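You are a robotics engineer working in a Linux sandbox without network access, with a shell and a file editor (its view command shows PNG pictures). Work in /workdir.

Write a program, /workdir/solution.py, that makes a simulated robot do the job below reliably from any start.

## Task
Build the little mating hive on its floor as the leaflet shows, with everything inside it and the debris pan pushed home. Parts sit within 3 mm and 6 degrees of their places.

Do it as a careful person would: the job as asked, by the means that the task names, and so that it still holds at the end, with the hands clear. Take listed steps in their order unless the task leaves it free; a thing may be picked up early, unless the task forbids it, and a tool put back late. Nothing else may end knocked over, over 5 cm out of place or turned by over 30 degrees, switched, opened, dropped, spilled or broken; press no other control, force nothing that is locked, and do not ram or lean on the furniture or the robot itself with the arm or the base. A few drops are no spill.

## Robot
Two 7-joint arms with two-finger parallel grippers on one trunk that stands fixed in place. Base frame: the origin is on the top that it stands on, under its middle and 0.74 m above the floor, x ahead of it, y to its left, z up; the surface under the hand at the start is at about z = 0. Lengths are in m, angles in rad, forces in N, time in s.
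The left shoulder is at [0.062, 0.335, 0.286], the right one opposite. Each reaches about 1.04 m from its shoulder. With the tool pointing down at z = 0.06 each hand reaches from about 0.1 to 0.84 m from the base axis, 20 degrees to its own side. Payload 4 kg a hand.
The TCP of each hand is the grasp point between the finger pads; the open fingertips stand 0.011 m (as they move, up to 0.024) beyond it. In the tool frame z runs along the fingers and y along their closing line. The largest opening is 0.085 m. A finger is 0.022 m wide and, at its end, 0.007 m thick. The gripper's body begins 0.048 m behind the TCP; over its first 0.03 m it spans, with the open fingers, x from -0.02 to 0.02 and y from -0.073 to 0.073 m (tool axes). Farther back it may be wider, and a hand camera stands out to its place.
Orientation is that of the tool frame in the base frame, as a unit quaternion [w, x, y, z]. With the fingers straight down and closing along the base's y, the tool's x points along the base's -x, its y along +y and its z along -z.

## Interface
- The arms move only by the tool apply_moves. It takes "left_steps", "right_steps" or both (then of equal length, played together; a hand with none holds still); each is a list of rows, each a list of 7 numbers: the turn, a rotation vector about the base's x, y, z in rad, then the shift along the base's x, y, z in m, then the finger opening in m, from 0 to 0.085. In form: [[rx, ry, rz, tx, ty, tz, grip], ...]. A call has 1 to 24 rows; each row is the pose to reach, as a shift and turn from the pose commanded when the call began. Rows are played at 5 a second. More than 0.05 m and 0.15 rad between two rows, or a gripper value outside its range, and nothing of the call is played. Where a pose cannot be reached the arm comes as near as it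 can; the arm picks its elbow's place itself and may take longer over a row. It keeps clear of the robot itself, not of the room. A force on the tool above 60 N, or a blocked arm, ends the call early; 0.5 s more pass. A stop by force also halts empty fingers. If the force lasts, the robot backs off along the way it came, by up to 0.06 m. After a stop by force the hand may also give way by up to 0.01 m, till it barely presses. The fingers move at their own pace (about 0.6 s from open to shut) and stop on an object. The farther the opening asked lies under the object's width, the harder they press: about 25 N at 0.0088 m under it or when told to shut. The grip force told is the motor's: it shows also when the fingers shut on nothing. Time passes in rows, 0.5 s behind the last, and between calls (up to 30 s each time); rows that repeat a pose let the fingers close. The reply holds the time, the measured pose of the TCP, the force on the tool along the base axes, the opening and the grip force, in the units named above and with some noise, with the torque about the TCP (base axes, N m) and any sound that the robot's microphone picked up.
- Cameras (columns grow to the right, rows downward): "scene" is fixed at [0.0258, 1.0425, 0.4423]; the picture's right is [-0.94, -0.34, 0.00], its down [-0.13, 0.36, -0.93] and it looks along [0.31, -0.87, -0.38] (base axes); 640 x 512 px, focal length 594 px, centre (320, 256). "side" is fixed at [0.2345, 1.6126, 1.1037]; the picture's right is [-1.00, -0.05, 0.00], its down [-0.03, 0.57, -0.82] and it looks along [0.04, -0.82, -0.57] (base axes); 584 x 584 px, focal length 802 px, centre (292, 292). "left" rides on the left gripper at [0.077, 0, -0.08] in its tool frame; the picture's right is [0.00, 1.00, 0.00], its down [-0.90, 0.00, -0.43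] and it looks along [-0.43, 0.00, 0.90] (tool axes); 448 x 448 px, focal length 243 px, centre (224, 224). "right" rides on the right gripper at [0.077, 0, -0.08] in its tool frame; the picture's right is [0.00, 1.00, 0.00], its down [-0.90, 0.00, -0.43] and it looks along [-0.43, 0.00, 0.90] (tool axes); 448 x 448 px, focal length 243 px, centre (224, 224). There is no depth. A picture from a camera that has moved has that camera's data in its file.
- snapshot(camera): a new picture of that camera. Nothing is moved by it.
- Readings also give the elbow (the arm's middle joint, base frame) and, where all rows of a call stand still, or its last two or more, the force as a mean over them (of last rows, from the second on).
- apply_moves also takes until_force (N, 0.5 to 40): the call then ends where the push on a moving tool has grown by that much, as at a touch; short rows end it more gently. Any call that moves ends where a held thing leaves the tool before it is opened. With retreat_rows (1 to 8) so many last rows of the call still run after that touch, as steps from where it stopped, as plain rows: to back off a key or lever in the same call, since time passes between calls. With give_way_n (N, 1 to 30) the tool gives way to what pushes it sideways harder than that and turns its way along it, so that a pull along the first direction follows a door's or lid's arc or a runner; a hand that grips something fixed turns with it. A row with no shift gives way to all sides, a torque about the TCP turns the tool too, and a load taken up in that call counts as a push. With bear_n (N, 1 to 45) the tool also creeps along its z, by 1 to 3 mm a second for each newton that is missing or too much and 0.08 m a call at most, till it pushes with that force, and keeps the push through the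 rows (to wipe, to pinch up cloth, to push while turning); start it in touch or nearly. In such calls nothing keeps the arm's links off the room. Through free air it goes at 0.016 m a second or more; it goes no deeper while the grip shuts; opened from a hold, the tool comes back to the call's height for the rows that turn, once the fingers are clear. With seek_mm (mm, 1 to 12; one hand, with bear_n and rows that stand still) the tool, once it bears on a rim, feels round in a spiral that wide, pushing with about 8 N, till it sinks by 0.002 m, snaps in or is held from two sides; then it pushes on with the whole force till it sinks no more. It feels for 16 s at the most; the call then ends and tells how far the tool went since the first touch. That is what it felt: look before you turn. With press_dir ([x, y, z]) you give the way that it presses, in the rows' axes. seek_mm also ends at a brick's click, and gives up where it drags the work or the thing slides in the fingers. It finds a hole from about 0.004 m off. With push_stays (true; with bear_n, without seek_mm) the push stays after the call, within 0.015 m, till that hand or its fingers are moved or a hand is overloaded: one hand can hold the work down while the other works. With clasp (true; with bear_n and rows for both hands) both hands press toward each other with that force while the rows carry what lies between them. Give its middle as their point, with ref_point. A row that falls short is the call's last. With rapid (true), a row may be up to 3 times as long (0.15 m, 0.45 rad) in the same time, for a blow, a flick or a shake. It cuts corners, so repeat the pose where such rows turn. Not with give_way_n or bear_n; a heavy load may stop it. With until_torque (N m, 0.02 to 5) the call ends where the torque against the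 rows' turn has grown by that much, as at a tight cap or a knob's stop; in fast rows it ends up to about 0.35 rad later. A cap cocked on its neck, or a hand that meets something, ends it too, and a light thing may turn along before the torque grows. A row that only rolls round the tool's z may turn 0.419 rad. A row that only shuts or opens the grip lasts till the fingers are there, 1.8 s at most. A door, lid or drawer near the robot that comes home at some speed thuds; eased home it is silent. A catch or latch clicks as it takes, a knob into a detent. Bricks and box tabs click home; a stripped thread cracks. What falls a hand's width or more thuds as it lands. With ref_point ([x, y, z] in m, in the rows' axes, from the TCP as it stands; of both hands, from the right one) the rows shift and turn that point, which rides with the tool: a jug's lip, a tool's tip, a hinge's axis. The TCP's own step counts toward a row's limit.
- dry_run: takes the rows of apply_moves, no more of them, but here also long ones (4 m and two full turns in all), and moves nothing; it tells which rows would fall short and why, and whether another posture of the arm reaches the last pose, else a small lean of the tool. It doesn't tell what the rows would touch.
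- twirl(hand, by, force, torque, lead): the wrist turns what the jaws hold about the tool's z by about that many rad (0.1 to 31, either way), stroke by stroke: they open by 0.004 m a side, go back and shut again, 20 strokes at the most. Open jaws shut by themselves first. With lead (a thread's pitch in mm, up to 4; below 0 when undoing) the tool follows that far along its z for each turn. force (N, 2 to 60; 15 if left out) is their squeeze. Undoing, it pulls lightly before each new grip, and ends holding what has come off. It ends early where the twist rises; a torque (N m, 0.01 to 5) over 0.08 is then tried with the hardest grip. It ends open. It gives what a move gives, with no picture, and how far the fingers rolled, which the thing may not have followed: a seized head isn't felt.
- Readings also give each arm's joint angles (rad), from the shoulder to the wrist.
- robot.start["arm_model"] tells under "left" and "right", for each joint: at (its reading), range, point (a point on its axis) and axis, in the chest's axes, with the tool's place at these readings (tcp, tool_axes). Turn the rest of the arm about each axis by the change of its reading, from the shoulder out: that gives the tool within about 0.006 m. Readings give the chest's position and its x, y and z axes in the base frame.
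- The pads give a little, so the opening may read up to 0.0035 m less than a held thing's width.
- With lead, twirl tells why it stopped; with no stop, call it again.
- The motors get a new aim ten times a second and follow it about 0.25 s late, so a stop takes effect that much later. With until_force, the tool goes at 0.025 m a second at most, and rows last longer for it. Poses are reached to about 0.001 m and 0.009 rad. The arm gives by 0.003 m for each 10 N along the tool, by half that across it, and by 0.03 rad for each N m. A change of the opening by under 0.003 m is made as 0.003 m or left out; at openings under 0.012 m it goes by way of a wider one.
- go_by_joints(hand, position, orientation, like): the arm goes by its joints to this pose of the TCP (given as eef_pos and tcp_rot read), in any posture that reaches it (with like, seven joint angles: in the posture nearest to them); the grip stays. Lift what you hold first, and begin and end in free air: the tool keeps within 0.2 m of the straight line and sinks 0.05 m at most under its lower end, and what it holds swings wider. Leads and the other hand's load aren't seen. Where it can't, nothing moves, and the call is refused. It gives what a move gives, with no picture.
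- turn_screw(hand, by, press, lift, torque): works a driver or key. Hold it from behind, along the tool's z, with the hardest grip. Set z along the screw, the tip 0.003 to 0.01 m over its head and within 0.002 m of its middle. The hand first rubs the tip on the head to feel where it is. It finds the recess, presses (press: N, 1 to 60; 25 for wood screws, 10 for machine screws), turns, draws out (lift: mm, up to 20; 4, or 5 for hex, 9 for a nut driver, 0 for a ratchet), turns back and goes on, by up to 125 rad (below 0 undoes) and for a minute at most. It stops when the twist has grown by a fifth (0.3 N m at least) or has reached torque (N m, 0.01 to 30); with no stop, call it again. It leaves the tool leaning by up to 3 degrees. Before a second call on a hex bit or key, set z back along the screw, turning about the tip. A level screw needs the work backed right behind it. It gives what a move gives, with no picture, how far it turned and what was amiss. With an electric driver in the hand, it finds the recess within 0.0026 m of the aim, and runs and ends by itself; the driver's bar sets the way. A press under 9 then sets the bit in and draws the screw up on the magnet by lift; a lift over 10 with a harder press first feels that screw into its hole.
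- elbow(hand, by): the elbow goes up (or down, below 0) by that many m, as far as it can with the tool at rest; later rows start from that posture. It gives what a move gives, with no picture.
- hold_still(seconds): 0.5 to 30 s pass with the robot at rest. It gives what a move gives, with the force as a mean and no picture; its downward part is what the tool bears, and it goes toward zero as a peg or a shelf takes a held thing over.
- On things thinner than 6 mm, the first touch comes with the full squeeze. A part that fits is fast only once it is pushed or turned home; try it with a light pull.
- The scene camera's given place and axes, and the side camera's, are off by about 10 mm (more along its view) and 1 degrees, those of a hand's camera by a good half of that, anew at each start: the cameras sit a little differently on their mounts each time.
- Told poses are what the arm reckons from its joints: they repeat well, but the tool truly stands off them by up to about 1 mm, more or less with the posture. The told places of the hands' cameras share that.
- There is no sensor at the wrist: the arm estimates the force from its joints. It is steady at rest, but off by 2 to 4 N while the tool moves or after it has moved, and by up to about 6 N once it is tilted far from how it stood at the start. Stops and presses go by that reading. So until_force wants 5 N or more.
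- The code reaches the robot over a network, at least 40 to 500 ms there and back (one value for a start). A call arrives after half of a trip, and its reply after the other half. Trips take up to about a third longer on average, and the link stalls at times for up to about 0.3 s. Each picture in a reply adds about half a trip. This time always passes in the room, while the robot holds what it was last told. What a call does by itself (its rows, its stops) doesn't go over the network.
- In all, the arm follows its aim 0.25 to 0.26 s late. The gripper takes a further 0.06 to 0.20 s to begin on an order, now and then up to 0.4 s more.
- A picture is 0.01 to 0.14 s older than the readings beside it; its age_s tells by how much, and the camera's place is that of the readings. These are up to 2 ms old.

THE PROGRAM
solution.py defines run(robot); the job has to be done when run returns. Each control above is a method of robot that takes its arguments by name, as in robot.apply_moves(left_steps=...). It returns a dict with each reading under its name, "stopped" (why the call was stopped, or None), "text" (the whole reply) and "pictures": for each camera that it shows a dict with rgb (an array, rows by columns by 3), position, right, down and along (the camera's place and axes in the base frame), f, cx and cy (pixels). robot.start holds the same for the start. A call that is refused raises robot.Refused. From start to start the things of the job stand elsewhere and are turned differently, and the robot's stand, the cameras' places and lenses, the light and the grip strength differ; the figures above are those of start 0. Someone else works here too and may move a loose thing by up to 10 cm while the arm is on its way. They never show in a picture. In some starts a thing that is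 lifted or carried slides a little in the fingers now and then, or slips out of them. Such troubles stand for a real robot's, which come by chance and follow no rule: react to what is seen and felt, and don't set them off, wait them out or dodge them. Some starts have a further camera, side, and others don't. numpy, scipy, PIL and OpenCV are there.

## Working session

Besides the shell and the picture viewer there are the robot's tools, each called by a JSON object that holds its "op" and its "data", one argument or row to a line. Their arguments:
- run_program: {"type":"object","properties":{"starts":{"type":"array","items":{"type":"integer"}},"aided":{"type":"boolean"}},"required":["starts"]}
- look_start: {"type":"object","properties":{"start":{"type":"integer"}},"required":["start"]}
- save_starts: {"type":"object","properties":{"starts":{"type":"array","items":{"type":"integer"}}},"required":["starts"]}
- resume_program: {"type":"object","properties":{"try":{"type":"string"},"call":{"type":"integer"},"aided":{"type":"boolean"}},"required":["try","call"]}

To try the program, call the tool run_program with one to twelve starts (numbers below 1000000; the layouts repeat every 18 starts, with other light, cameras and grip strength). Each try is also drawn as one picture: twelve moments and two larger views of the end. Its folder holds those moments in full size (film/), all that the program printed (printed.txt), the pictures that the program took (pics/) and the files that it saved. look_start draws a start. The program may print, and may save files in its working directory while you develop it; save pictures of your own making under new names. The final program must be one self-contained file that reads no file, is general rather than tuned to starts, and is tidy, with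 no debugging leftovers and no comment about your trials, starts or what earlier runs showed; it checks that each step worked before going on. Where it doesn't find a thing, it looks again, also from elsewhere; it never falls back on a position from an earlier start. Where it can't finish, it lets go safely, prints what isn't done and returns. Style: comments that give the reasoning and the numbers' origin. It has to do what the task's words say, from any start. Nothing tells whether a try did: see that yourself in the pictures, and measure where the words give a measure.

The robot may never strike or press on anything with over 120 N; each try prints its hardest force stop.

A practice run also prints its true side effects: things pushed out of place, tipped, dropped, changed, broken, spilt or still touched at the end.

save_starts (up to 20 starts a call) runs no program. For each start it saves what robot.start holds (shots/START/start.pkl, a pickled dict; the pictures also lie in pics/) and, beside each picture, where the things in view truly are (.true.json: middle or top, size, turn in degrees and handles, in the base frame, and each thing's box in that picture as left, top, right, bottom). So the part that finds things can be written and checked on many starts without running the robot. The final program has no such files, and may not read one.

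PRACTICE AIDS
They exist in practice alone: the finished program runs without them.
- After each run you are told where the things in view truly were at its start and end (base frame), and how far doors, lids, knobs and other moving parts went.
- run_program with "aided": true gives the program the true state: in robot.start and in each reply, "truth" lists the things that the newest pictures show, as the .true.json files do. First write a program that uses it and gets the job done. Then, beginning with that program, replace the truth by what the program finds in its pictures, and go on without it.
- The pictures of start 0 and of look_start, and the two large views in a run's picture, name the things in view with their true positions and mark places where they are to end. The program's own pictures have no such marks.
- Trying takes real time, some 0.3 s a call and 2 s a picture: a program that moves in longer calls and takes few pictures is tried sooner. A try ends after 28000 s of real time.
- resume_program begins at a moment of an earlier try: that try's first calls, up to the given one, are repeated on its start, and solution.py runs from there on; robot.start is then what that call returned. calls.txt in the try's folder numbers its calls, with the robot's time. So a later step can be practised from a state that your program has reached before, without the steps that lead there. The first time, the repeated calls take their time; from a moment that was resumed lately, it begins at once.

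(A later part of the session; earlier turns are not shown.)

```bash
cd /workdir && cat src/e_world.py src/f_planning.py
```

```text
# ----------------------------------------------------------------------------
# What is known of the table.
# ----------------------------------------------------------------------------
HALF_TURN = flat(0, 0, np.pi)
UPRIGHT = [np.eye(4)]


def lying(shape, *turns):
    """The poses in which the shape rests on the table after each of these turns (degrees)."""
    rotations = [turn(np.radians(vector)) for vector in turns]
    return [pose(-R @ shape.middle * [1, 1, 0] - EZ * (shape.edges[:, :3] @ R[2]).min(), R) for R in rotations]


# How far a thing may be off, as turns and shifts.  In the jaws it lies flat against the pads,
# but may slide and turn between them; in a seat it keeps within the play of grooves or pegs,
# unless it has been left sitting askew or high.
IN_JAWS = np.array([0.004, 0.08, 0.008, 4 * MM, 0.6 * MM, 4 * MM])
SEATED = np.array([0.005, 0.005, 0.005, 0.5 * MM, 0.5 * MM, 0.5 * MM])
IN_RACK = np.array([0.02, 0.02, 0.02, 2 * MM, 2 * MM, 0.5 * MM])
ASKEW = np.array([0.02, 0.02, 0.03, 2 * MM, 2 * MM, 3 * MM])

# A thing whose pictures score this much is taken without trying other places.
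SURE = 0.58
# How far a thing is looked for that someone has moved (by up to 0.1 m).
MOVED = 0.14
RESTS = {CELL: UPRIGHT + lying(CELL, (0, 76, 0)), BLOCK: UPRIGHT + lying(BLOCK, (0, 90, 0), (90, 0, 0))}


class World:
    """The things of the job; those that have been found make up the scene."""

    def __init__(self):
        def new(name, shape, at=np.eye(4), on=None):
            return Thing(name, shape, at, on)

        self.room = new("room", ROOM)
        self.leaflet, self.table = new("leaflet", LEAFLET, LEAN, self.room), new("table", TABLE, on=self.room)
        self.floor, self.pan = new("floor", FLOOR), new("debris pan", PAN)
        self.feeder, self.candy = new("feeder", FEEDER), new("candy", CANDY)
        self.block, self.crown = new("entrance block", BLOCK), new("crown board", CROWN)
        self.cell, self.roof = new("queen cell", CELL), new("roof", ROOF)
        self.stand = new("cell stand", CELL_STAND)
        # The racks hold their parts 44 and 46 mm apart, on a base 8 mm thick.
        self.wall_rack, self.frame_rack = new("wall rack", WALL_RACK), new("frame rack", FRAME_RACK)
        walls = zip(("entrance wall", "end wall", "side wall", "side wall"), (ENTRANCE_WALL, END_WALL, SIDE_WALL, SIDE_WALL))
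        self.entrance_wall, self.end_wall, *self.side_walls = (
            new(name, shape, flat(0, (44 * i - 66) * MM, z=8 * MM), self.wall_rack) for i, (name, shape) in enumerate(walls))
        frames = zip(("frame", "frame", "frame", "excluder"), (FRAME, FRAME, FRAME, EXCLUDER))
        *self.frames, self.excluder = (
            new(name, shape, flat((46 * i - 69) * MM, 0, z=8 * MM), self.frame_rack) for i, (name, shape) in enumerate(frames))
        self.things = [thing for value in vars(self).values() for thing in np.atleast_1d(value)]
        self.scene = []

    def on_table(self, places, margin=0.0):
        """Which places lie on the table, as far as that is known."""
        if self.room not in self.scene:
            return np.linalg.norm(places - [0.3, 0], axis=1) < 0.9
        local = carry(inverse(self.room.T), np.c_[places, np.zeros(len(places))])[:, :2]
        return ((local > TABLE.least[:2] + margin) & (local < TABLE.most[:2] - margin)).all(1)

    def forget(self, thing):
        self.scene = [other for other in self.scene if other not in family(thing, self.things)]

    def telling(self, thing):
        """What is looked for to find the thing: the racks' bases are of the table's colour,
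        so their parts speak for them."""
        group = family(thing, self.things)
        return group if thing.shape in GRASPS else group[1:] or group

    def admit(self, thing):
        self.scene += [member for member in family(thing, self.things) if member is not self.table and member not in self.scene]

    def find(self, thing, views, near=None, first=False):
        """Search the views for the thing with what rides on it; if found, it joins the scene.

        near is a place and a distance to keep to.  With first, it is first tried where it was.
        """
        def within(places):
            return self.on_table(places) & (near is None or np.linalg.norm(places - near[0][:2], axis=1) < near[1])

        was = thing.T
        self.forget(thing)
        best = self.confirm(thing, views, False) if first else 0
        best_pose = thing.T if best else was
        for rest in RESTS.get(thing.shape, UPRIGHT):
            if best > SURE:
                break
            thing.T = rest
            for rank, move in enumerate(likely_places(views, self.scene, self.telling(thing), within, 4)):
                thing.T = move @ rest
                score = self.confirm(thing, views) * (0.97 - 0.07 * rank)
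                if score > best:
                    best, best_pose = score, thing.T
        thing.T = best_pose
        if best > 0:
            self.admit(thing)
        return best > 0

    def confirm(self, thing, views, turning=True):
        """Fit the thing from where it is thought to be; zero if the pictures don't bear it out."""
        scene, telling = list(dict.fromkeys(self.scene + family(thing, self.things))), self.telling(thing)
        views, free = sorted(views, key=lambda v: -v.worth(telling))[:4], {thing: standing(15 * MM, 0.2)}
        rough = (20, 16, 12, 9, 7, 6) if thing is self.room else ()
        with on_trial(views):
            fit(views, scene, free, telling, (*rough, 4, 3, 2, 1.5, 1.5))
            found, first = support(views, scene, telling), thing.T
        if 0.25 < found.score < GOOD and thing is not self.room:
            with on_trial(views):
                careful_fit(views, scene, free, [telling])
                found, thing.T = max((found, first), (support(views, scene, telling), thing.T), key=lambda option: option[0])
        if turning and thing.shape in (CROWN, FLOOR):
            self.orient(thing, views, scene)
        NOTE("confirm", thing.name, thing.T, found)
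        # Where the table meets the dark walls, much of its edge doesn't show.
        enough = 0.3 if thing is self.room else 0.45
        return found.score if found.edges > enough and found.colours > 0.3 and found.length > 25 else 0

    def follow(self, part, views):
        """Look for a held part that may have slid down by up to 36 mm and swung round the pads."""
        def fitted(at):
            part.at = at
            with on_trial(views):
                fit(views, self.scene, {part: IN_JAWS}, [part], (12, 9, 7, 5, 3, 2, 1.5))
                return support(views, self.scene, [part]).score, part.at

        was, hand, to_beat = part.at, part.on, support(views, self.scene, [part]).score + 0.12
        down, pads = -hand.T[2, :3] * [1, 0, 1], pose(EZ * (fingertip(hand.gap) - 8 * MM))
        starts = [pads @ pose(rotation=turn(EY * angle)) @ inverse(pads) @ shifted(was, down * slide)
                  for slide in np.arange(0, 37, 4) * MM for angle in np.arange(-6, 7) * 0.12]
        score, at = max(map(fitted, starts), key=lambda found: found[0])
        NOTE("   wide", score, to_beat, apart(at, was))
        part.at = at if score > to_beat else was

    def in_sight(self, thing, views):
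        """The share of the thing's upper faces that the best of the views would show."""
        points = np.vstack([carry(t.T, t.shape.skin[t.shape.skin[:, 3:6] @ t.T[2, :3] > 0.4][::5, :3]) for t in self.telling(thing)])
        others = [other for other in self.scene if other not in family(thing, self.things)]
        return max(view.visible(carry(inverse(view.T), points), others).mean() for view in views)

    def refresh(self, views, place, but):
        """Bring up to date what else is in good sight near this place."""
        for thing in list(self.scene):
            if (thing.on is None and thing not in (self.room, *but) and math.dist(thing.middle(), place) < 0.3
                    and self.in_sight(thing, views) > 0.8):
                self.find(thing, views, (thing.middle(), MOVED), True)
                self.admit(thing)

    def orient(self, thing, views, scene):
        """Of the two ways round that a nearly symmetric thing may stand, take the one that fits."""
        ways, scores = (thing.T, thing.T @ HALF_TURN), []
        for thing.T in ways:
            scores.append(support(views, scene, [thing]).edges)
        thing.T = ways[np.argmax(scores)]
def NOTE(*a): pass

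# ----------------------------------------------------------------------------
# Planning: room to move, grasps, postures and routes.
# ----------------------------------------------------------------------------
NO_BALLS = np.zeros((0, 4))
AMPLE = 0.05
SWIVELS = np.array([0, -0.3, 0.3, -0.65, 0.65, -1.0, 1.0])


def room_from_things(balls, things, table=True):
    """For each set of balls, how near it comes to the things or the table (AMPLE at most)."""
    flat_list = balls.reshape(-1, 4)
    undersides = flat_list[:, 2] - flat_list[:, 3]
    gaps = np.minimum(undersides, AMPLE) if table else np.full(len(undersides), AMPLE)
    for thing in things:
        T, shape = thing.T, thing.shape
        near = np.flatnonzero(undersides < thing.middle()[2] + abs(T[2, :3]) @ shape.half + AMPLE)
        local = (flat_list[near, :3] - T[:3, 3]) @ T[:3, :3]
        close = (np.maximum(abs(local - shape.middle) - shape.half, 0) ** 2).sum(1) < (flat_list[near, 3] + AMPLE) ** 2
        near = near[close]
        gaps[near] = np.minimum(gaps[near], shape.distance(local[close]) - flat_list[near, 3])
    return gaps.reshape(balls.shape[:-1]).min(-1)


def room_from_balls(balls, others):
    """For each set of balls, how near it comes to other balls (one set for all, or one for each)."""
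    balls, others = np.float32(balls), np.float32(others)
    a, b = balls[..., :3], others[..., :3]
    squares = (a * a).sum(-1)[..., None] + (b * b).sum(-1)[..., None, :] - 2 * a @ b.swapaxes(-1, -2)
    return (np.sqrt(abs(squares)) - balls[..., 3:] - others[..., None, :, 3]).min((-1, -2))


def placed(tools, balls):
    """The balls of a tool frame at each of these poses."""
    centres = balls[:, :3] @ tools[..., :3, :3].swapaxes(-1, -2) + tools[..., None, :3, 3]
    return np.concatenate([centres, np.broadcast_to(balls[:, 3:], (*centres.shape[:-1], 1))], -1)


def raised(T, heights):
    return np.array([shifted(T, EZ * height) for height in heights])


class Space:
    """The room that one arm has among some things and the rest of the robot.

    The limbs' shapes and paths are less exactly known than the hand's, so they are
    given 8 mm more from things; the robot itself is given 10 mm more.
    """

    def __init__(self, arm, things, others, gap, load=NO_BALLS):
        self.arm, self.things, self.gap, self.load = arm, things, gap, load
        self.others = np.vstack([POLE_BALLS, others])

    def room(self, q, hand_too=True):
        out, carriers = [np.zeros(0)], self.arm.carriers
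        column, upper, limbs = (carriers == 0).sum(), (carriers <= 1).sum(), len(carriers)
        for i in range(0, len(q), 200):
            balls = self.arm.balls(q[i:i + 200], self.gap, self.load)
            from_robot = np.minimum(room_from_balls(balls[:, column:], self.others),
                                    room_from_balls(balls[:, (carriers <= 3).sum():], balls[:, :upper]))
            from_things = room_from_things(balls[:, column:limbs], self.things) - 8 * MM
            if hand_too:
                from_things = np.minimum(from_things, room_from_things(balls[:, limbs:], self.things))
            out.append(np.minimum(from_robot - 10 * MM, from_things))
        return np.concatenate(out)

    def postures(self, lines, hand_too=False):
        """For each line of tool poses: the best postures along it, and what they cost (inf: none).

        Dear are a swung elbow, little room, joints near their stops, and a stretched
        elbow or wrist, where small steps of the tool ask for large ones of the joints.
        """
        count, length = lines.shape[:2]
        best, costs = np.zeros((count, length, 7)), np.full(count, np.inf)
        for swivel in SWIVELS:
            todo = np.flatnonzero(costs > abs(swivel) + 0.15)
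            if len(todo) == 0:
                break
            q, good = self.arm.solve(lines[todo], swivel)
            q, good = q.reshape(-1, length, 7), good.reshape(-1, length).all(1)
            good &= (abs(np.diff(q, axis=1)) < 1.5).all((1, 2))
            todo, q = todo[good], q[good]
            room = self.room(q.reshape(-1, 7), hand_too).reshape(-1, length).min(1)
            cost = (abs(swivel) + 40 * (0.03 - room).clip(0) + np.where(room > 0, 0, np.inf)
                    + 5 * (0.25 - self.arm.slack(q).min(1)).clip(0) + 3 * (0.6 - q[..., 3].min(1)).clip(0)
                    + 4 * (0.35 - abs(q[..., 5]).min(1)).clip(0))
            better = cost < costs[todo]
            best[todo[better]], costs[todo[better]] = q[better], cost[better]
        return best, costs

    def route(self, start, goal, lean=np.pi):
        """Postures that lead from start to goal by straight moves of the joints, or None.

        The shortest way over random by-places is tried, and what proves blocked is struck
        out.  lean is how far a load may tip on the way.  20 mm of room are wanted, except
        near the ends, and less is put up with only if there is no such way.
        """
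        dice = np.random.default_rng(1)
        ends = np.array([start, goal])
        end_rooms = self.room(ends)
        uprights = self.arm.links(ends)[:, 7, 2, :3]

        def passable(q, wanted):
            tools = self.arm.links(q)[:, 7]
            way = np.linalg.norm((q[:, None] - ends) * LEVERS, axis=2)
            needed = np.minimum(wanted, (np.minimum(end_rooms, 0.01) - MM + 0.15 * way).min(1))
            level = (tools[:, 2, :3] @ uprights.T).max(1) > math.cos(lean + math.acos(min(1, uprights[0] @ uprights[1])) / 2) - (lean > 2)
            return level & (self.room(q) >= needed)

        for wanted, count, spread in (0.02, 0, 0), (0.02, 60, 0.08), (0.012, 200, 0.14), (0.005, 400, 0.2):
            shares = dice.uniform(-0.3, 1.3, (count, 1)).clip(0, 1)
            seeds = start + shares * (goal - start) + dice.normal(0, spread, (count, 7)) * [2, 0, 2, 0, 0, 0, 0]
            nodes = ends
            if count:
                tools = self.arm.links(start + shares * (goal - start))[:, 7]
                tools[:, :3, 3] += dice.normal(0, spread, (count, 3)) * dice.uniform(0, 1, (count, 1)) + dice.uniform(0, 0.25, (count, 1)) * EZ
                vias, good = self.arm.settle(seeds, tools, 10)
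                vias = vias[good & (self.arm.slack(vias) > 0.1)]
                nodes = np.vstack([ends, vias[passable(vias, wanted + 5 * MM)]]) if len(vias) else ends
            # Each stop on the way costs as much as 0.15 m of travel.
            lengths = np.linalg.norm((nodes[:, None] - nodes) * LEVERS, axis=2) + 0.15
            checked = set()
            for _ in range(2 + count):
                distances, previous = dijkstra(lengths, directed=False, indices=1, return_predecessors=True)
                if np.isinf(distances[0]):
                    break
                path = [0]
                while path[-1] != 1:
                    path.append(previous[path[-1]])
                for a, b in set(itertools.pairwise(path)) - checked:
                    shares = steps(abs(nodes[b] - nodes[a]) @ LEVERS, 0.015)[:, None]
                    q = nodes[a] + shares * (nodes[b] - nodes[a])
                    if not (passable(q[len(q) // 12::6], wanted).all() and passable(q, wanted).all()):
                        lengths[a, b] = lengths[b, a] = np.inf
                        break
                    checked.add((a, b))
                else:
                    return list(nodes[path[1:]])
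        return None


# About how far the hand's outermost parts move for each radian of each joint.
LEVERS = np.array([0.7, 0.7, 0.5, 0.55, 0.35, 0.35, 0.15])


class Grasp:
    """The tool's pose in a thing's frame, the width that the jaws close on, and a cost."""

    def __init__(self, tool, width, cost=0.0):
        self.tool, self.width, self.cost = tool, width, cost


def grasps(centres, across, width, beyond, cost=0.0):
    """Grasps from every side round the line on which the jaws close, with the camera either way.

    The pads meet the thing at one of the centres (mm) and the fingertips reach beyond it
    by one of these lengths; the earlier a centre or a length is named, the better it is.
    """
    found = []
    for (i, centre), (j, extra) in itertools.product(enumerate(centres), enumerate(beyond)):
        for pitch, sign in itertools.product(np.radians(np.arange(0, 360, 12)), (1, -1)):
            y = sign * unit(across)
            z = turn(y * pitch) @ (-EZ if abs(y[2]) < 0.9 else EX)
            tool = pose(np.array(centre) * MM + z * (extra * MM - fingertip(width * MM)), np.array([np.cross(y, z), y, z]).T)
            found.append(Grasp(tool, width * MM, cost + 0.5 * ((i + 1) // 2) + 0.6 * j))
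    return found


def along(centre, axis, *offsets):
    """The centre, and the places either way from it along an axis."""
    return [centre] + [centre + sign * offset * axis for offset in offsets for sign in (1, -1)]


CORNERS = list(itertools.product((1, -1), repeat=2))
GRASPS = {
    FLOOR: sum((grasps([(94.5 * a, 58 * b, 108)], EX, 25, [17]) + grasps([(98 * a, 54.5 * b, 108)], EY, 25, [17], 0.5) for a, b in CORNERS), []),
    PAN: grasps([(0, -78.5, 18)], EX, 16, [10, 4]),
    FEEDER: grasps(along((0, 0, 66), EY, 22), EX, 45, [14]),
    CANDY: grasps([(0, 0, 29)], EX, 32, [5]) + grasps([(0, 0, 29)], EY, 72, [5], 1.0),
    END_WALL: grasps(along((0, 0, 91), EX, 24), EY, 8, [17, 8]),
    ENTRANCE_WALL: grasps(along((0, 0, 91), EX, 24), EY, 8, [17, 8]),
    SIDE_WALL: grasps(along((0, 0, 85), EX, 40), EY, 8, [15, 6]),
    EXCLUDER: grasps(along((0, 0, 94), EY, 25), EX, 6, [9, 4]),
    BLOCK: grasps(along((0, 0, 17), EX, 4, 7.5), EY, 50, [7, 3]) + grasps(along((0, 0, 16), EY, 14), EX, 12, [7, 2]),
    FRAME: grasps(along((0, 0, 82), EY, 25), EX, 18, [12, 4]),
    CROWN: grasps(along((0, 0, 16), EY, 20, 36), EX, 14, [7, 3]),
    CELL: sum((grasps([(0, 0, 38)], turn(EZ * angle) @ EX, 21.6, [4]) for angle in np.radians(np.arange(0, 180, 15))), []),
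    ROOF: grasps(along((0, 0, 48), EX, 16), EY, 14, [8, 3]) + grasps([(0, 0, 48)], EX, 60, [8, 3], 0.7),
}


def push(pitch, sign):
    """Nearly shut fingers, 3 mm over the pan's tab and 4 mm behind its knob."""
    gap, y, z = 5 * MM, sign * EX, turn(EX * pitch) @ -EZ
    tips = [(0, back * MM, (6 + 11 * abs(math.sin(pitch))) * MM) for back in range(-130, -80)]
    tools = np.array([pose(tip - z * fingertip(gap), np.array([np.cross(y, z), y, z]).T) for tip in tips])
    knob = Thing("knob", Shape(rod(0, -73, 8, (3, 28), RED)), np.eye(4))
    return Grasp(tools[room_from_things(placed(tools, finger_balls(gap)), [knob], False) > 4 * MM][-1], gap)


PUSHES = [push(pitch, sign) for pitch in np.radians(np.arange(-48, 49, 12)) for sign in (1, -1)]
```

```bash
cd /workdir && cat src/g_robot.py src/h_transfer.py
```

```text
# ----------------------------------------------------------------------------
# The robot.
# ----------------------------------------------------------------------------
WIDE = 0.085


class Trouble(Exception):
    """A step didn't work out; it may be tried afresh."""


class Hand:
    """One arm with its gripper and camera: the last readings, and what it was last told."""

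    def __init__(self, name, start):
        self.name, self.arm, self.camera = name, Arm(start, name), Camera()
        self.read(start)
        self.aim, self.grip, self.load, self.grasp = self.T, WIDE, None, None

    def read(self, reply):
        w, x, y, z = reply[self.name + "_tcp_rot"]
        self.T = pose(reply[self.name + "_eef_pos"], Rotation.from_quat([x, y, z, w]).as_matrix())
        self.q = np.array(reply[self.name + "_joint angles"])
        self.gap = min(reply[self.name + "_finger_gap"], WIDE)
        self.force = np.array(reply[self.name + "_ft_force"])

    def holds(self):
        """Whether the jaws rest on a thing of the expected width; the pads give by up to 3.5 mm."""
        return max(self.grasp.width - 4 * MM, self.grip + 0.4 * MM) < self.gap < self.grasp.width + 2.5 * MM

    def square_load(self):
        """The jaws centre and square what they hold: it can only slide and turn between the pads."""
        offset = self.load.at @ self.grasp.tool
        self.load.at = nudge(np.r_[turn_of(offset), offset[:3, 3]] * [0, 1, 0, 1, 0, 1]) @ inverse(self.grasp.tool)

    def grasp_as_it_is(self):
        return Grasp(inverse(self.load.at), self.grasp.width)

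    def load_balls(self):
        return NO_BALLS if self.load is None else placed(self.load.at, self.load.shape.balls)

    def balls(self, loaded=False):
        return self.arm.balls(self.q, self.gap, self.load_balls() if loaded else NO_BALLS)[0]

    def column(self):
        """The part of the arm that can't get out of the way."""
        return self.arm.limbs[self.arm.carriers == 0]


class Rig:
    """Moves and pictures, planned against the world."""

    def __init__(self, robot, world):
        self.robot, self.world = robot, world
        self.hands = [Hand(name, robot.start) for name in HANDS]

    def other(self, hand):
        return self.hands[hand is self.hands[0]]

    def call(self, control, **arguments):
        """Call the robot; tells why the call was stopped, if it was."""
        try:
            reply = getattr(self.robot, control)(**arguments)
        except self.robot.Refused as refusal:
            raise Trouble(f"the robot refused a move ({refusal})") from None
        for hand in self.hands:
            hand.read(reply)
        return reply["stopped"]

    def line(self, hand, goal, row=0.02, grip=None, hold=0, **guard):
        """Move the tool straight to the goal in rows of this length; tells whether it was stopped."""
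        hand.grip = hand.grip if grip is None else float(np.clip(grip, 0, WIDE))
        distance, angle = apart(hand.aim, goal)
        count = max(1, math.ceil(distance / row), math.ceil(angle / (4 * row)))
        way = [between(hand.aim, goal, min(1, (i + 1) / count)) for i in range(count + hold)]
        for i in range(0, len(way), 24):
            rows = [[*turn_of(T[:3, :3] @ hand.aim[:3, :3].T).tolist(), *(T - hand.aim)[:3, 3].tolist(), hand.grip] for T in way[i:i + 24]]
            stopped = self.call("apply_moves", **{hand.name + "_steps": rows}, **guard)
            hand.aim = way[i:i + 24][-1]
            # After a stop, or short of a pose, the next rows count from where the tool is.
            if stopped or apart(hand.aim, hand.T)[0] > 8 * MM:
                hand.aim = hand.T
                return stopped or "fell short"
        return None

    def home_in(self, hand, goal, points, along):
        """Bring the tool to the goal so that these points of it lie right, seen along a direction.

        The arm reaches a pose only to 1 mm and half a degree, but tells where it is to
        0.1 mm: so it is aimed off by what it missed till that is under 0.3 mm.
        """
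        aim = goal
        for _ in range(7):
            self.line(hand, aim, hold=2)
            misses = carry(hand.T, points) - carry(goal, points)
            misses -= np.outer(misses @ along, along)
            NOTE("   home_in", np.linalg.norm(misses, axis=1).max() * 1000)
            if np.linalg.norm(misses, axis=1).max() < 0.3 * MM:
                break
            twist = along * (turn_of(hand.T[:3, :3] @ goal[:3, :3].T) @ along)
            middle = pose(carry(aim, points.mean(0)))
            aim = middle @ nudge(-0.6 * np.r_[twist, misses.mean(0)]) @ inverse(middle) @ aim

    def jaws(self, hand, opening):
        self.line(hand, hand.aim, grip=opening, hold=2)

    def space(self, hand, without=(), whole=True):
        """The hand's space, with the other arm as it stands or (not whole) taken to give way."""
        other = self.other(hand)
        things = [thing for thing in self.world.scene if thing not in without and not (hand.load and hand.load in (thing, thing.on))]
        return Space(hand.arm, things, other.balls(True) if whole else other.column(), hand.gap, hand.load_balls())

    def swing(self, hand, goal):
        """Go by the joints, in pieces short enough for the robot: it lets the tool stray
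        0.2 m from the straight line and sink 0.05 m under its lower end."""
        q = np.linspace(hand.q, goal, 21)
        tools = hand.arm.links(q)[:, 7]
        places = tools[:, :3, 3]
        if (np.linalg.norm(places - np.linspace(places[0], places[-1], 21), axis=1).max() > 0.13
                or places[:, 2].min() < places[[0, -1], 2].min() - 0.03):
            self.swing(hand, q[10])
            return self.swing(hand, goal)
        x, y, z, w = Rotation.from_matrix(tools[-1, :3, :3]).as_quat().tolist()
        stopped = self.call("go_by_joints", hand=hand.name, position=places[-1].tolist(), orientation=[w, x, y, z], like=goal.tolist())
        hand.aim = hand.T if stopped else tools[-1]
        if stopped:
            raise Trouble(f"the {hand.name} arm was stopped on its way ({stopped})")

    def travel(self, hand, goal):
        """Bring the arm to a posture by a free route; the other arm gives way if it must."""
        if abs(hand.q - goal).max() < 0.01:
            return
        lean = np.pi if hand.load is None else 0.45
        self.make_way(hand, goal[None])
        route = self.space(hand).route(hand.q, goal, lean)
        if route is None and self.park(self.other(hand)):
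            route = self.space(hand).route(hand.q, goal, lean)
        if route is None:
            raise Trouble(f"no free route for the {hand.name} arm")
        for posture in route:
            self.swing(hand, posture)

    def make_way(self, hand, postures):
        """Have the other arm keep 50 mm off these postures."""
        other = self.other(hand)
        needed = hand.arm.balls(postures, WIDE, hand.load_balls())[:, len(hand.column()):]
        if room_from_balls(needed, other.balls()[len(other.column()):]).min() < 0.05:
            self.park(other, needed.reshape(-1, 4))

    def park(self, hand, keep_off=NO_BALLS):
        """Raise the arm into a crook over its own column; tells whether it moved."""
        if hand.load is not None:
            return False
        outward = np.sign(hand.arm.shoulder[1]) * hand.arm.signs[0]
        q = np.array([(outward * azimuth, lean, 0, 1.2 - lean, 0, 1.7, hand.q[6].clip(-2.8, 2.8))
                      for azimuth in (0.9, 0.5, 1.4, 0, 2.0, -0.5, -1.2) for lean in (-0.35, -0.7, 0)])
        space = self.space(hand)
        room = np.minimum(space.room(q), room_from_balls(hand.arm.balls(q, hand.gap), np.vstack([keep_off, POLE_BALLS])) - 0.03)
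        for goal in q[np.argsort(-room.clip(None, 0.03), kind="stable")][:3]:
            if abs(goal - hand.q).max() < 0.1:
                return False
            route = space.route(hand.q, goal)
            if route is not None:
                for posture in route:
                    self.swing(hand, posture)
                return True
        return False

    def picture(self, hand):
        """A picture from the hand's camera, once the arm has come to rest."""
        self.call("hold_still", seconds=0.5)
        picture = self.robot.snapshot(camera=hand.name)["pictures"][hand.name]
        return View(picture, hand.camera, np.vstack([POLE_BALLS] + [h.balls() for h in self.hands]))

    def look(self, *wishes):
        """A picture from a camera aimed as wished, or None."""
        hand = self.aim_camera(*wishes)
        return hand and self.picture(hand)

    def aim_camera(self, points, distance, hands=None, dislike=None, keep_off=NO_BALLS):
        """Bring a camera to where it sees these points from about that far; tells its hand, or None.

        dislike(directions) is an added cost for each direction from the points to the camera.
        """
        target = points.mean(0)
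        directions = np.array([turn(EZ * azimuth) @ turn(-EY * elevation) @ EX
                               for azimuth in np.radians(np.arange(0, 360, 30)) for elevation in np.radians([20, 35, 50, 65, 80])])
        cameras, costs = [], []
        for direction, extra in zip(directions, dislike(directions) if dislike else 1 - directions[:, 2]):
            for farther in 1, 1.5:
                eye = target + farther * distance * direction
                hidden = np.min([t.shape.hits(carry(inverse(t.T), eye), (points - eye) @ t.T[:3, :3]) for t in self.world.scene], 0) < 0.97
                side = unit(np.cross(direction, EZ))
                for roll in np.radians(np.arange(0, 360, 45)):
                    # Aimed 12 degrees off, the points show in the upper part, clear of the fingers.
                    cameras.append(pose(eye, np.array([side, np.cross(side, direction), -direction]).T @ turn(EZ * roll) @ turn(-EX * 0.2)))
                    costs.append(extra + 4 * hidden.mean() + 2 * (farther - 1))
        tools, costs = np.array(cameras) @ inverse(MOUNT), np.array(costs)
        tools, costs = tools[tools[:, 2, 2] < 0], costs[tools[:, 2, 2] < 0]
        choices = []
        for hand in hands or [h for h in self.hands if h.load is None]:
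            space = self.space(hand, whole=self.other(hand).load is not None)
            space.others = np.vstack([space.others, keep_off])
            cheap = np.argsort(costs)[:400]
            q, posture_costs = space.postures(tools[cheap, None], hand_too=True)
            q, total = q[:, 0], costs[cheap] + posture_costs + 0.5 * np.linalg.norm((q[:, 0] - hand.q) * LEVERS, axis=1)
            for i in np.argsort(total)[:25]:
                if np.isfinite(total[i]):
                    eye = (tools[cheap[i]] @ MOUNT)[:3, 3]
                    sight = chain(target, eye + 0.1 * unit(target - eye), 0.01)
                    body = np.vstack([hand.arm.balls(q[i], hand.gap)[0, :len(hand.arm.limbs)], space.others])
                    choices.append((total[i] + 3 * (room_from_balls(sight, body) < -0.005), hand, q[i]))
        for _, hand, posture in sorted(choices, key=lambda choice: choice[0])[:4]:
            try:
                self.travel(hand, posture)
            except Trouble:
                continue
            return hand
        return None

# ----------------------------------------------------------------------------
# The leaflet's steps.
# ----------------------------------------------------------------------------
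class Step:
    """How one part goes into a seat, given in the frame of a thing of the shape `on` (None: the table).

    turns: in how many ways round it fits.  entry: how many mm from the seat the close fit
    begins.  drop: how many mm above the seat it is let go, where the fingers can't follow.
    """

    def __init__(self, shape, seat, on=FLOOR, turns=2, entry=0, drop=0):
        self.shape, self.seat, self.on, self.drop = shape, seat, on, drop
        self.seats = [seat @ flat(0, 0, 2 * np.pi * i / turns) for i in range(turns)]
        self.out = -EY if (shape, on) == (PAN, FLOOR) else EZ
        end = drop * EZ
        mouth = end + self.out * (entry - end @ self.out)
        # The part is lined up 4 mm before the close fit.  It comes there from 25 mm over the pins.
        hover = mouth + 4 * self.out
        free = [max(159 - seat[2, 3] / MM, entry + 25) * EZ if on in (FLOOR, None) else (entry + 55) * EZ]
        if (shape, on) == (PAN, FLOOR):
            free = [hover - 10 * EY + 45 * EZ]
        if (shape, on) == (BLOCK, FLOOR):
            # Its pocket lies only 3 mm off the entrance wall, so it comes in from outside.
            free = [(-20, 0, 35), (-20, 0, 80)]
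        self.offsets = np.array([end, mouth, hover, *free]) * MM

    def leading_points(self, at, host):
        """The corners of the part (in its own frame) that go in first, when it stands at this pose."""
        out = at[:3, :3].T @ host.T[:3, :3] @ self.out
        corners = self.shape.middle + self.shape.half * np.array(list(itertools.product((1, -1), repeat=3)))
        return corners[np.argsort(corners @ out)[:4]]

    def ways(self, frame):
        """For each way round: the part's poses from where it is let go out to free air."""
        return [frame @ np.array([shifted(seat, by) for by in self.offsets]) for seat in self.seats]


def seat(x, y, z, yaw=0.0):
    return flat(x * MM, y * MM, yaw, z * MM)


def set_down(part, at, host=None):
    """The step that puts the part on the table, or between the 22 mm pegs of its rack."""
    return Step(part.shape, at, host and host.shape, turns=1, entry=22 if host else 0)


# The leaflet's order.  The seats are the middles of the slot, grooves, pockets and notches;
# the pan is carried 1 mm over the slot's bottom.
STEPS = [
    Step(PAN, seat(0, -9.5, 4), turns=1, entry=112, drop=1.3),
    Step(FEEDER, seat(58.4, 0, DECK), entry=4),
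    Step(CANDY, seat(0, 0, 2), FEEDER, entry=78, drop=56),
    Step(END_WALL, seat(98, 0, DECK, np.pi / 2), entry=100),
    Step(ENTRANCE_WALL, seat(-98, 0, DECK, np.pi / 2), entry=100),
    Step(SIDE_WALL, seat(0, 58, DECK), turns=1, entry=100),
    Step(SIDE_WALL, seat(0, -58, DECK), turns=1, entry=100),
    Step(EXCLUDER, seat(23.9, 0, DECK), entry=10),
    Step(BLOCK, seat(-111, 0, DECK), entry=4),
    *(Step(FRAME, seat(x, 0, EAVES - 10 - 77), entry=10, drop=2.5) for x in (-0.1, -33.2, -66.1)),
    Step(CROWN, seat(0, 0, EAVES), turns=1, entry=8),
    Step(CELL, seat(-49.6, 0, 6 - 31), CROWN, turns=6, entry=31),
    Step(ROOF, seat(0, 0, 117), entry=31),
]

# ----------------------------------------------------------------------------
# Choosing how a thing is taken from one place to another.
# ----------------------------------------------------------------------------
# How one grasp works out at one place: the arm's postures along the way, the
# opening of the jaws there, and the cost.
Fit = collections.namedtuple("Fit", "way postures opening cost")
Transfer = collections.namedtuple("Transfer", "hand grasp take give cost")

# By how much the jaws open wider than the thing, with what that costs: to come down
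# round a thing takes more room than to let go of it.
TO_TAKE = (24 * MM, 0), (14 * MM, 0.4), (8 * MM, 1.2)
TO_GIVE = (12 * MM, 0), (6 * MM, 0.2), (3.5 * MM, 0.6)


def fits(rig, hand, part, way, choices, margins, standing_at=None):
    """Those of the grasps that work all along a way of the part's poses, each with its Fit.

    The way starts where the part rests, and the open hand comes or goes straight above that.
    """
    choices = list(choices)
    if not choices:
        return {}
    tools = way @ np.array([grasp.tool for grasp in choices])[:, None]
    widths = np.array([grasp.width for grasp in choices])
    leans = np.arccos(np.clip(-tools[:, 0, 2, 2], -1, 1))
    costs = np.where(leans < 1.35, (leans / 0.55) ** 2, np.inf)
    space = rig.space(hand, [part], whole=False)
    space.load, space.gap = NO_BALLS, WIDE / 2
    resting = Thing(part.name, part.shape, way[0] if standing_at is None else standing_at)
    lifts = raised(np.eye(4), [0, 0.012, 0.025, 0.05, 0.08])
    openings = np.zeros(len(choices))
    for width in np.unique(widths):
        these = np.flatnonzero((widths == width) & np.isfinite(costs))
        above = lifts @ tools[these, :1]
        closed = np.minimum.reduce([
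            room_from_things(placed(tools[these], finger_balls(width)), space.things).min(1),
            room_from_things(placed(np.hstack([above, tools[these]]), HAND_BALLS), space.things).min(1) - 2 * MM,
            room_from_things(placed(above, HAND_BALLS), [resting]).min(1) - 2 * MM])
        best = np.full(len(these), np.inf)
        for margin, cost in margins:
            todo = np.flatnonzero((best > cost + 0.3) & (closed > MM))
            opening = min(width + margin, WIDE)
            balls = placed(above[todo], finger_balls(opening))
            room = np.minimum(room_from_things(balls, space.things).min(1), closed[todo])
            # Beside the thing itself the open fingers have only the room that their opening gives.
            feasible = (room > MM) & (room_from_things(balls, [resting]).min(1) > MM)
            total = np.where(feasible, cost + 150 * (5 * MM - room).clip(0), np.inf)
            openings[these[todo[total < best[todo]]]] = opening
            best[todo] = np.minimum(best[todo], total)
        costs[these] += best
    good = np.flatnonzero(np.isfinite(costs))
    postures, arm_costs = space.postures(tools[good])
    return {choices[i]: Fit(way, q, openings[i], costs[i] + cost)
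            for i, q, cost in zip(good, postures, arm_costs) if np.isfinite(cost)}


def cheapest(tables):
    """For each grasp the best of its fits in several tables, each table with an added cost."""
    best = {}
    for table, extra in tables:
        for grasp, found in table.items():
            if grasp not in best or found.cost + extra < best[grasp].cost:
                best[grasp] = found._replace(cost=found.cost + extra)
    return best


def takings(rig, hand, part, at):
    """The grasps by which the hand can pick the part up from a pose.

    It is lifted clear of everything (150 mm) if the arm reaches that far, else of the
    racks' pegs.  A light thing that lies at the end of the arm's reach may also be met
    askew, since the closing jaws square it up.
    """
    choices = GRASPS[part.shape]
    high = fits(rig, hand, part, raised(at, [0, 0.07, 0.15]), choices, TO_TAKE)
    rest = [grasp for grasp in choices if grasp not in high]
    tables = [(high, 0), (fits(rig, hand, part, raised(at, [0, 0.05]), rest, TO_TAKE), 0.8)]
    if part.shape in (BLOCK, CANDY) and not any(table for table, _ in tables):
        for askew in -0.25, 0.25, -0.5, 0.5:
            way = raised(pose(at[:3, 3], turn(EZ * askew) @ at[:3, :3]), [0, 0.05])
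            tables.append((fits(rig, hand, part, way, choices, [(45 * MM, 0)], at), 1 + 4 * abs(askew)))
    return cheapest(tables)


def givings(rig, hand, part, ways, choices):
    """Those of the grasps by which the hand can bring the part to the end of one of these ways."""
    return cheapest([(fits(rig, hand, part, way, choices, TO_GIVE), 0) for way in ways])


def best_transfer(rig, part, ways, takes):
    """The best way to bring the part along one of these ways, given each hand's takings; or None."""
    found = []
    for hand, take in takes.items():
        for grasp, give in givings(rig, hand, part, ways, take).items():
            swing = np.linalg.norm((take[grasp].postures[-1] - give.postures[-1]) * LEVERS)
            found.append(Transfer(hand, grasp, take[grasp], give, grasp.cost + take[grasp].cost + give.cost + 0.2 * swing))
    return min(found, key=lambda transfer: transfer.cost, default=None)


def reach_cost(rig, points):
    """For points on the table: how far each is outside the ring round an arm's column in
    which that arm works easily from above; summed over the arms, with the better one doubled."""
    spans = np.array([np.linalg.norm(points[..., :2] - hand.arm.shoulder[:2], axis=-1) for hand in rig.hands])
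    outside = (0.30 - spans).clip(0) + (spans - 0.62).clip(0)
    return outside.sum(0) + outside.min(0)


def free_places(rig, thing, balls, others, wanted, turns):
    """Upright poses on a 25 mm grid at which these balls of the thing lie on the table and
    touch nothing, with a cost that grows as room and reach fall short."""
    grid = np.mgrid[0.1:0.8:0.025, -0.5:0.5:0.025].reshape(2, -1).T
    rotations = np.array([flat(0, 0, yaw) for yaw in np.arange(turns) * 2 * np.pi / turns])
    poses = np.tile(rotations, (len(grid), 1, 1))
    poses[:, :2, 3] = np.repeat(grid, turns, 0)
    poses = np.vstack([[thing.T], poses])
    poses = poses[reach_cost(rig, poses[:, :3, 3]) < 0.45]
    robot = np.vstack([POLE_BALLS] + [hand.column() for hand in rig.hands])
    costs = []
    for i in range(0, len(poses), 500):
        spread = placed(poses[i:i + 500], balls)
        room = np.minimum(room_from_things(spread, others, table=False), room_from_balls(spread, robot) - 0.02)
        on_table = rig.world.on_table(spread[..., :2].reshape(-1, 2), 0.01).reshape(len(spread), -1).all(1)
        costs.append(np.where(on_table & (room > 6 * MM), 3 * (1 - room / wanted).clip(0) ** 2, np.inf)
                     + 10 * reach_cost(rig, spread).mean(1))
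    costs = np.concatenate(costs)
    return poses[np.isfinite(costs)], costs[np.isfinite(costs)]


def spread_out(poses, costs, count):
    """The cheapest few of the poses, leaving out those within 60 mm and 35 degrees of a cheaper one."""
    chosen = []
    for i in np.argsort(costs)[:3000]:
        if len(chosen) < count and all(np.any(np.greater(apart(poses[i], other), (0.06, 0.6))) for other in chosen):
            chosen.append(poses[i])
    return chosen
```

```bash
cd /workdir && sed -n 1,300p src/i_job.py
```

```text
# ----------------------------------------------------------------------------
# The job.
# ----------------------------------------------------------------------------
DOWN = np.diag([-1.0, 1, -1])
# How far under a thing's width the jaws are sent: 10 mm gives the full grip.
SQUEEZE = {CANDY: 3 * MM}
# The things that stand safely on the bare table.
STABLE = FLOOR, PAN, FEEDER, CANDY, BLOCK, CROWN, ROOF
# Till the walls are found the arms keep between their own columns, and within 0.75 m.
CAGE = Shape(mirrored(box(900, (400, 900), (0, 1500), PLAIN), 1) + box((750, 900), 400, (0, 1500), PLAIN), spacing=1.0)
GROUND = Thing("ground", None, np.eye(4))
TRIES = 4


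def slab(height):
    """Stands for whatever hasn't been seen yet."""
    return Thing("unseen", Shape(box(1500, 1500, (0, height), PLAIN), spacing=1.0), np.eye(4))


class Job:
    def __init__(self, robot):
        self.world = World()
        self.rig = Rig(robot, self.world)
        self.floor = self.world.floor
        self.built, self.origin, self.witness = [], None, None
        self.dice = np.random.default_rng(0)

    # ---- Looking round ----

    def survey(self):
        """Find everything, and learn the cameras' mounts from it."""
        world, rig = self.world, self.rig
        # Till the table has been seen, the hands stay high and the limbs over 200 mm.
        world.scene = [slab(200)]
        views = []
        for hand in rig.hands:
            rig.line(hand, shifted(hand.T, EZ * max(0, 0.42 - hand.T[2, 3])), 0.04, WIDE)
        # The hand that is farthest over on the other's side goes first.
        order = sorted(rig.hands, key=lambda h: h.T[1, 3] * np.sign(h.arm.shoulder[1]))
        for hand in order:
            posture = hand.arm.solve(pose((0.33, 0.2 * np.sign(hand.arm.shoulder[1]), 0.45), DOWN), 0)[0][0]
            rig.travel(hand, np.r_[posture[:6], 2.4 * np.sign(hand.q[6])])
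        for hand in order:
            start = hand.q
            for quarter in range(4):
                rig.swing(hand, start - quarter * np.pi / 2 * np.sign(start[6]) * np.eye(7)[6])
                views.append(rig.picture(hand))
            hand.camera.learn_table(views[-4:])
        world.scene = []
        world.find(world.room, views)
        self.first_calibration(views)
        self.search([world.room, world.floor, world.wall_rack, world.frame_rack, world.crown, world.pan, world.roof,
                     world.feeder, world.candy, world.block, world.cell], views, [world.stand])
        # Close and slanting views of the floor fix the mounts along their lines of sight.
        corners = carry(self.floor.T, FLOOR.balls[:12, :3])
        for hand in order:
            for side in 1, -1:
                wanted = unit(EZ + side * 0.7 * EY)
                views.append(rig.look(corners, 0.27, [hand], lambda directions: 3 * (1 - directions @ wanted)))
        views = [view for view in views if view]
        self.calibrate(views)
        for thing in world.crown, *world.side_walls:
            world.orient(thing, views, world.scene)

    def first_calibration(self, views):
        """Learn the mounts roughly from the floor, which has the most edges, wherever it seems to be."""
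        world, floor = self.world, self.floor
        floor.T = np.eye(4)
        for floor.T in likely_places(views, world.scene, [floor], world.on_table, 3):
            world.admit(floor)
            world.orient(floor, views, world.scene)
            if self.calibrate(views):
                return
            world.forget(floor)
            for view in views:
                view.camera.error, view.slip = np.zeros((2, 6))

    def calibrate(self, views):
        """Learn the mounts from the floor, then from all that is known; tells whether the floor showed."""
        world = self.world
        locked = careful_fit(views, world.scene, {self.floor: standing(10 * MM, 0.1)}, [[self.floor]], mounts=True)
        world.orient(self.floor, locked, world.scene)
        parts = [thing for thing in world.scene if thing.shape in GRASPS]
        free = {thing.on or thing: standing(10 * MM, 0.1) for thing in parts}
        for thing in free:
            world.confirm(thing, views, False)
        free.update({thing: standing(0.5 * MM, 0.01) for thing in parts if thing.on})
        fit(views, world.scene, free, parts, (3, 2, 2, 1.5, 1.5, 1.5), mounts=True)
        for view in locked:
            view.camera.doubt = 2 * MM
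        for view in views:
            view.mask_robot()
        return bool(locked)

    def search(self, things, views, optional=(), near=None):
        """Find these things in the views, looking further where the table has been seen worst."""
        world, rig = self.world, self.rig
        places = np.mgrid[-0.3:1.15:0.04, -1:1:0.04, 0.02:1].reshape(3, -1).T
        for _ in range(12):
            for thing in [*things, *optional]:
                if thing not in world.scene and views:
                    world.find(thing, views, near)
            missing = [thing for thing in things if thing not in world.scene]
            spots = places[world.on_table(places[:, :2], 0.04)]
            spots = spots[room_from_things(np.c_[spots + 0.03 * EZ, 0 * spots[:, 0]][:, None], world.scene) > 0.03]
            spots = spots[room_from_balls(np.c_[spots, 0 * spots[:, 0]][:, None], np.vstack([POLE_BALLS] + [h.column() for h in rig.hands])) > 0.01]
            seen = np.zeros(len(spots))
            for view in views:
                points = carry(inverse(view.T), spots)
                seen += view.visible(points, world.scene) * (0.6 / np.linalg.norm(points, axis=1)) ** 2
            need = np.exp(-seen) * (1 if near is None else np.exp(-np.linalg.norm(spots - near[0], axis=1) ** 2 / near[1] ** 2))
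            if not missing:
                return
            apart_squared = ((spots[:, None] - spots) ** 2).sum(2)
            middle = (np.exp(-apart_squared / 0.15 ** 2) @ need).argmax()
            patch = spots[np.argsort(apart_squared[middle] / need)[:12]]
            unseen = [slab(150)] + [Thing("unseen walls", CAGE, np.eye(4))] * (world.room not in world.scene)
            world.scene += unseen
            view = rig.look(patch + 0.15 * EZ, 0.25)
            world.scene = world.scene[:-len(unseen)]
            views += [view] if view else []
            places = places if view else places[np.linalg.norm(places - spots[middle], axis=1) > 0.15]
        raise Trouble("not found: " + ", ".join(thing.name for thing in missing))

    # ---- Choosing where to build ----

    def unplaced(self, shape):
        return [thing for thing in self.world.things if thing.shape is shape and thing not in self.built]

    def host(self, step):
        """The thing that has the step's seat."""
        return next((thing for thing in self.world.things if thing.shape is step.on), GROUND)

    def ways(self, step):
        return step.ways(self.host(step).T)

    def takes(self, part, at=None):
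        return {hand: takings(self.rig, hand, part, part.T if at is None else at) for hand in self.rig.hands}

    def rehearse(self, site, takes, limit):
        """What all the steps would cost with the floor at this site, as far as the limit."""
        poses = [(thing, thing.on, thing.at) for thing in self.world.things]
        self.floor.T, total, left = site, 0, list(takes)
        for step in STEPS:
            part = next(part for part in left if part.shape is step.shape)
            left.remove(part)
            ways = self.ways(step)
            transfer = best_transfer(self.rig, part, ways, takes[part])
            if transfer is None:
                # A part can be set down and taken afresh, if only some grasp brings it to its seat.
                possible = any(givings(self.rig, hand, part, ways, GRASPS[part.shape]) for hand in self.rig.hands)
                total += 12 if possible and part.shape in STABLE else 40 if possible else np.inf
            else:
                total += min(transfer.cost, 12)
            part.on, part.at = self.host(step), step.seat
            if total > limit:
                break
        for thing, thing.on, thing.at in poses:
            pass
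        return total

    def choose_site(self):
        """Leave the floor where it is if the job can be done there, else move it to free table.

        It needs room all round, and 150 mm before the slot for the pan and the hand that brings it.
        """
        world, rig = self.world, self.rig
        parts = [thing for thing in world.things if thing.shape in GRASPS and thing is not self.floor]
        takes = {part: self.takes(part) for part in parts}
        pan_way = [chain((x, -0.075, 0.008), (x, -0.19, 0.008), 0.012) for x in (-0.05, 0, 0.05)]
        hands_over = [(0, -0.215, 0.02, 0.01), (0, -0.215, 0.11, 0.03), (-0.13, 0, 0.13, 0.03)]
        balls = np.vstack([FLOOR.balls[:40] * [1, 1, 1, 0], *pan_way, hands_over])
        others = [thing for thing in world.scene if thing not in (self.floor, world.pan)]
        poses, costs = free_places(rig, self.floor, balls, others, 0.05, 24)
        clear = room_from_things(placed(poses, FLOOR.balls), [world.pan], table=False) > 0.01
        here = self.floor.T
        # Moving the floor is reckoned as dear as setting a part down on the way.
        best, chosen = np.inf, None
        if len(poses) and np.array_equal(poses[0], here):
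            best = self.rehearse(here, takes, np.inf) - 8
        NOTE("site here", here, best, len(poses))
        floor_takes = self.takes(self.floor)
        for site in spread_out(poses[clear], costs[clear], 8):
            if best < 22:
                break
            transfer = best_transfer(rig, self.floor, self.ways(set_down(self.floor, site)), floor_takes)
            total = np.inf if transfer is None else transfer.cost + self.rehearse(site, takes, best - transfer.cost)
            NOTE("site", site, transfer and transfer.cost, total)
            if total < best:
                best, chosen = total, site
        if best == np.inf:
            raise Trouble("no place on the table has room to build in")
        return chosen

    # ---- Measuring ----

    def locate(self, hand, part):
        """Bring the part's pose, and its neighbours', up to date from the hand's camera."""
        world = self.world
        views = [self.rig.picture(hand)]
        base = part.on or part
        if not world.find(base, views, (base.middle(), MOVED), True):
            raise Trouble(f"the {base.name} isn't where it was")
        if part.on:
            free = {base: standing(MM, 0.01), part: ASKEW if base is self.floor else IN_RACK}
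            fit(views, world.scene, free, family(base, world.scene))
            if part.shape is SIDE_WALL:
                world.orient(part, views, world.scene)
            NOTE("racked", part.name, part.T, support(views, world.scene, [part]))
        world.refresh(views, part.middle(), [base])

    def pictures(self, hand):
        return [self.rig.picture(h) for h in (hand, self.witness) if h]

    def measure(self, views, part, host=GROUND):
        """Fit the part, held or just let go, and the host with all on it to the views; tells the part's support."""
        world, base, hand = self.world, host.on or host, self.holder()
        if hand and not hand.holds():
            raise Trouble(f"the {part.name} has slipped out")
        group = [thing for thing in family(base, world.scene) if thing is not part and base is not GROUND]
        free = {thing: standing(5 * MM, 0.05) if thing is base else SEATED for thing in group}
        free[part] = IN_JAWS if hand else ASKEW
        for afresh in False, True:
            was = part.at, base.T
            base.T = level(base.T)
            if hand:
                hand.square_load()
            careful_fit(views, world.scene, free, [things for things in ([part], group) if things])
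            found, ground = support(views, world.scene, [part]), support(views, world.scene, group)
            NOTE("measure", part.name, inverse(host.T) @ part.T, "in hand", (part.at - was[0])[:3, 3] * 1000, "base", (base.T - was[1])[:3, 3] * 1000,
                 np.array(found), np.array(ground), [round(support([v], world.scene, [part]).edges, 2) for v in views])
            moved, slid = ground.length > 300 and ground.edges < 0.45, hand and found.score < FAIR
            if afresh or not (moved or slid):
                break
            if moved and not world.find(base, views, (base.middle(), MOVED)):
                raise Trouble(f"the {base.name} isn't where it was")
            if slid:
                world.follow(part, views)
        if hand and found.score < 0.3:
            raise Trouble(f"the {part.name} isn't seen in the jaws")
        return found

    def call_witness(self, hand, step, plan, anew=False):
        """Bring the other hand's camera to where it sees the part meet its seat.

        A picture tells little along its line of sight.  The holder's own camera looks along
        the pads, so the witness looks across them; anew, it looks square to how it did before.
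        """
        rig, part = self.rig, hand.load
        points = carry(plan.way[2], step.leading_points(plan.way[2], self.host(step)))
        across = unit([side * hand.T[:3, 1] + 0.7 * EZ for side in (1, -1)])
        before = unit((rig.other(hand).T @ MOUNT)[:3, 3] - points.mean(0))

        def dislike(directions):
            return 3 * (abs(directions @ before) if anew else 1 - (directions @ across.T).max(1))

        keep_off = hand.arm.balls(plan.postures, WIDE, hand.load_balls()).reshape(-1, 4) + [0, 0, 0, 0.015]
        self.witness = rig.aim_camera(points, 0.13 + part.shape.radius, [rig.other(hand)], dislike, keep_off)
        NOTE("witness", self.witness and (inverse(self.floor.T) @ self.witness.T @ MOUNT)[:3, 3] * 1000)

    # ---- Taking ----

    def take(self, part, transfer):
        """Pick the part up.  It is looked at twice on the way down, in case it has been moved."""
        rig, hand, grasp, plan = self.rig, transfer.hand, transfer.grasp, transfer.take
        NOTE("TAKE", part.name, hand.name, "lean", np.degrees(np.arccos(-grasp.tool[2, 2])), grasp.tool[:3, 3] * 1000, "open", plan.opening * 1000, "cost", transfer.cost)
        planned, self.witness, hand.grasp = part.T, None, grasp
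        on_part = inverse(planned) @ plan.way[0] @ grasp.tool
        top = (plan.way[-1] - plan.way[0])[2, 3]
        rig.make_way(hand, plan.postures)
        rig.travel(hand, plan.postures[-1])
        rig.jaws(hand, plan.opening)
        try:
            for height in (top, 0.04, 0):
                if rig.line(hand, shifted(part.T @ on_part, EZ * height), until_force=7):
                    raise Trouble(f"the hand met something on its way to the {part.name}")
                if height:
                    self.locate(hand, part)
                    distance, angle = apart(part.T, planned)
                    if distance > 8 * MM or angle > 0.12:
                        raise Trouble(f"the {part.name} has moved")
            rig.jaws(hand, grasp.width - SQUEEZE.get(part.shape, 10 * MM))
            NOTE("gap", hand.gap * 1000, "of", grasp.width * 1000)
            if not hand.holds():
                rig.jaws(hand, plan.opening)
                raise Trouble(f"the jaws missed the {part.name}")
        except Trouble:
            rig.line(hand, shifted(hand.aim, EZ * max(0, (plan.way[-1] @ grasp.tool - hand.aim)[2, 3])))
            raise
        self.origin = None if part.on is self.floor else set_down(part, part.at, part.on)
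        part.fix_to(hand)
        hand.load = part
        hand.square_load()
        start, gripped = hand.aim, part.at
        for height, row in (0.035, 0.007), (top, 0.02):
            if rig.line(hand, shifted(start, EZ * height), row) or not hand.holds():
                raise Trouble(f"the {part.name} didn't come up")
        self.measure(self.pictures(hand), part)
        # A part that has slid toward the fingertips is put back and gripped afresh.
```

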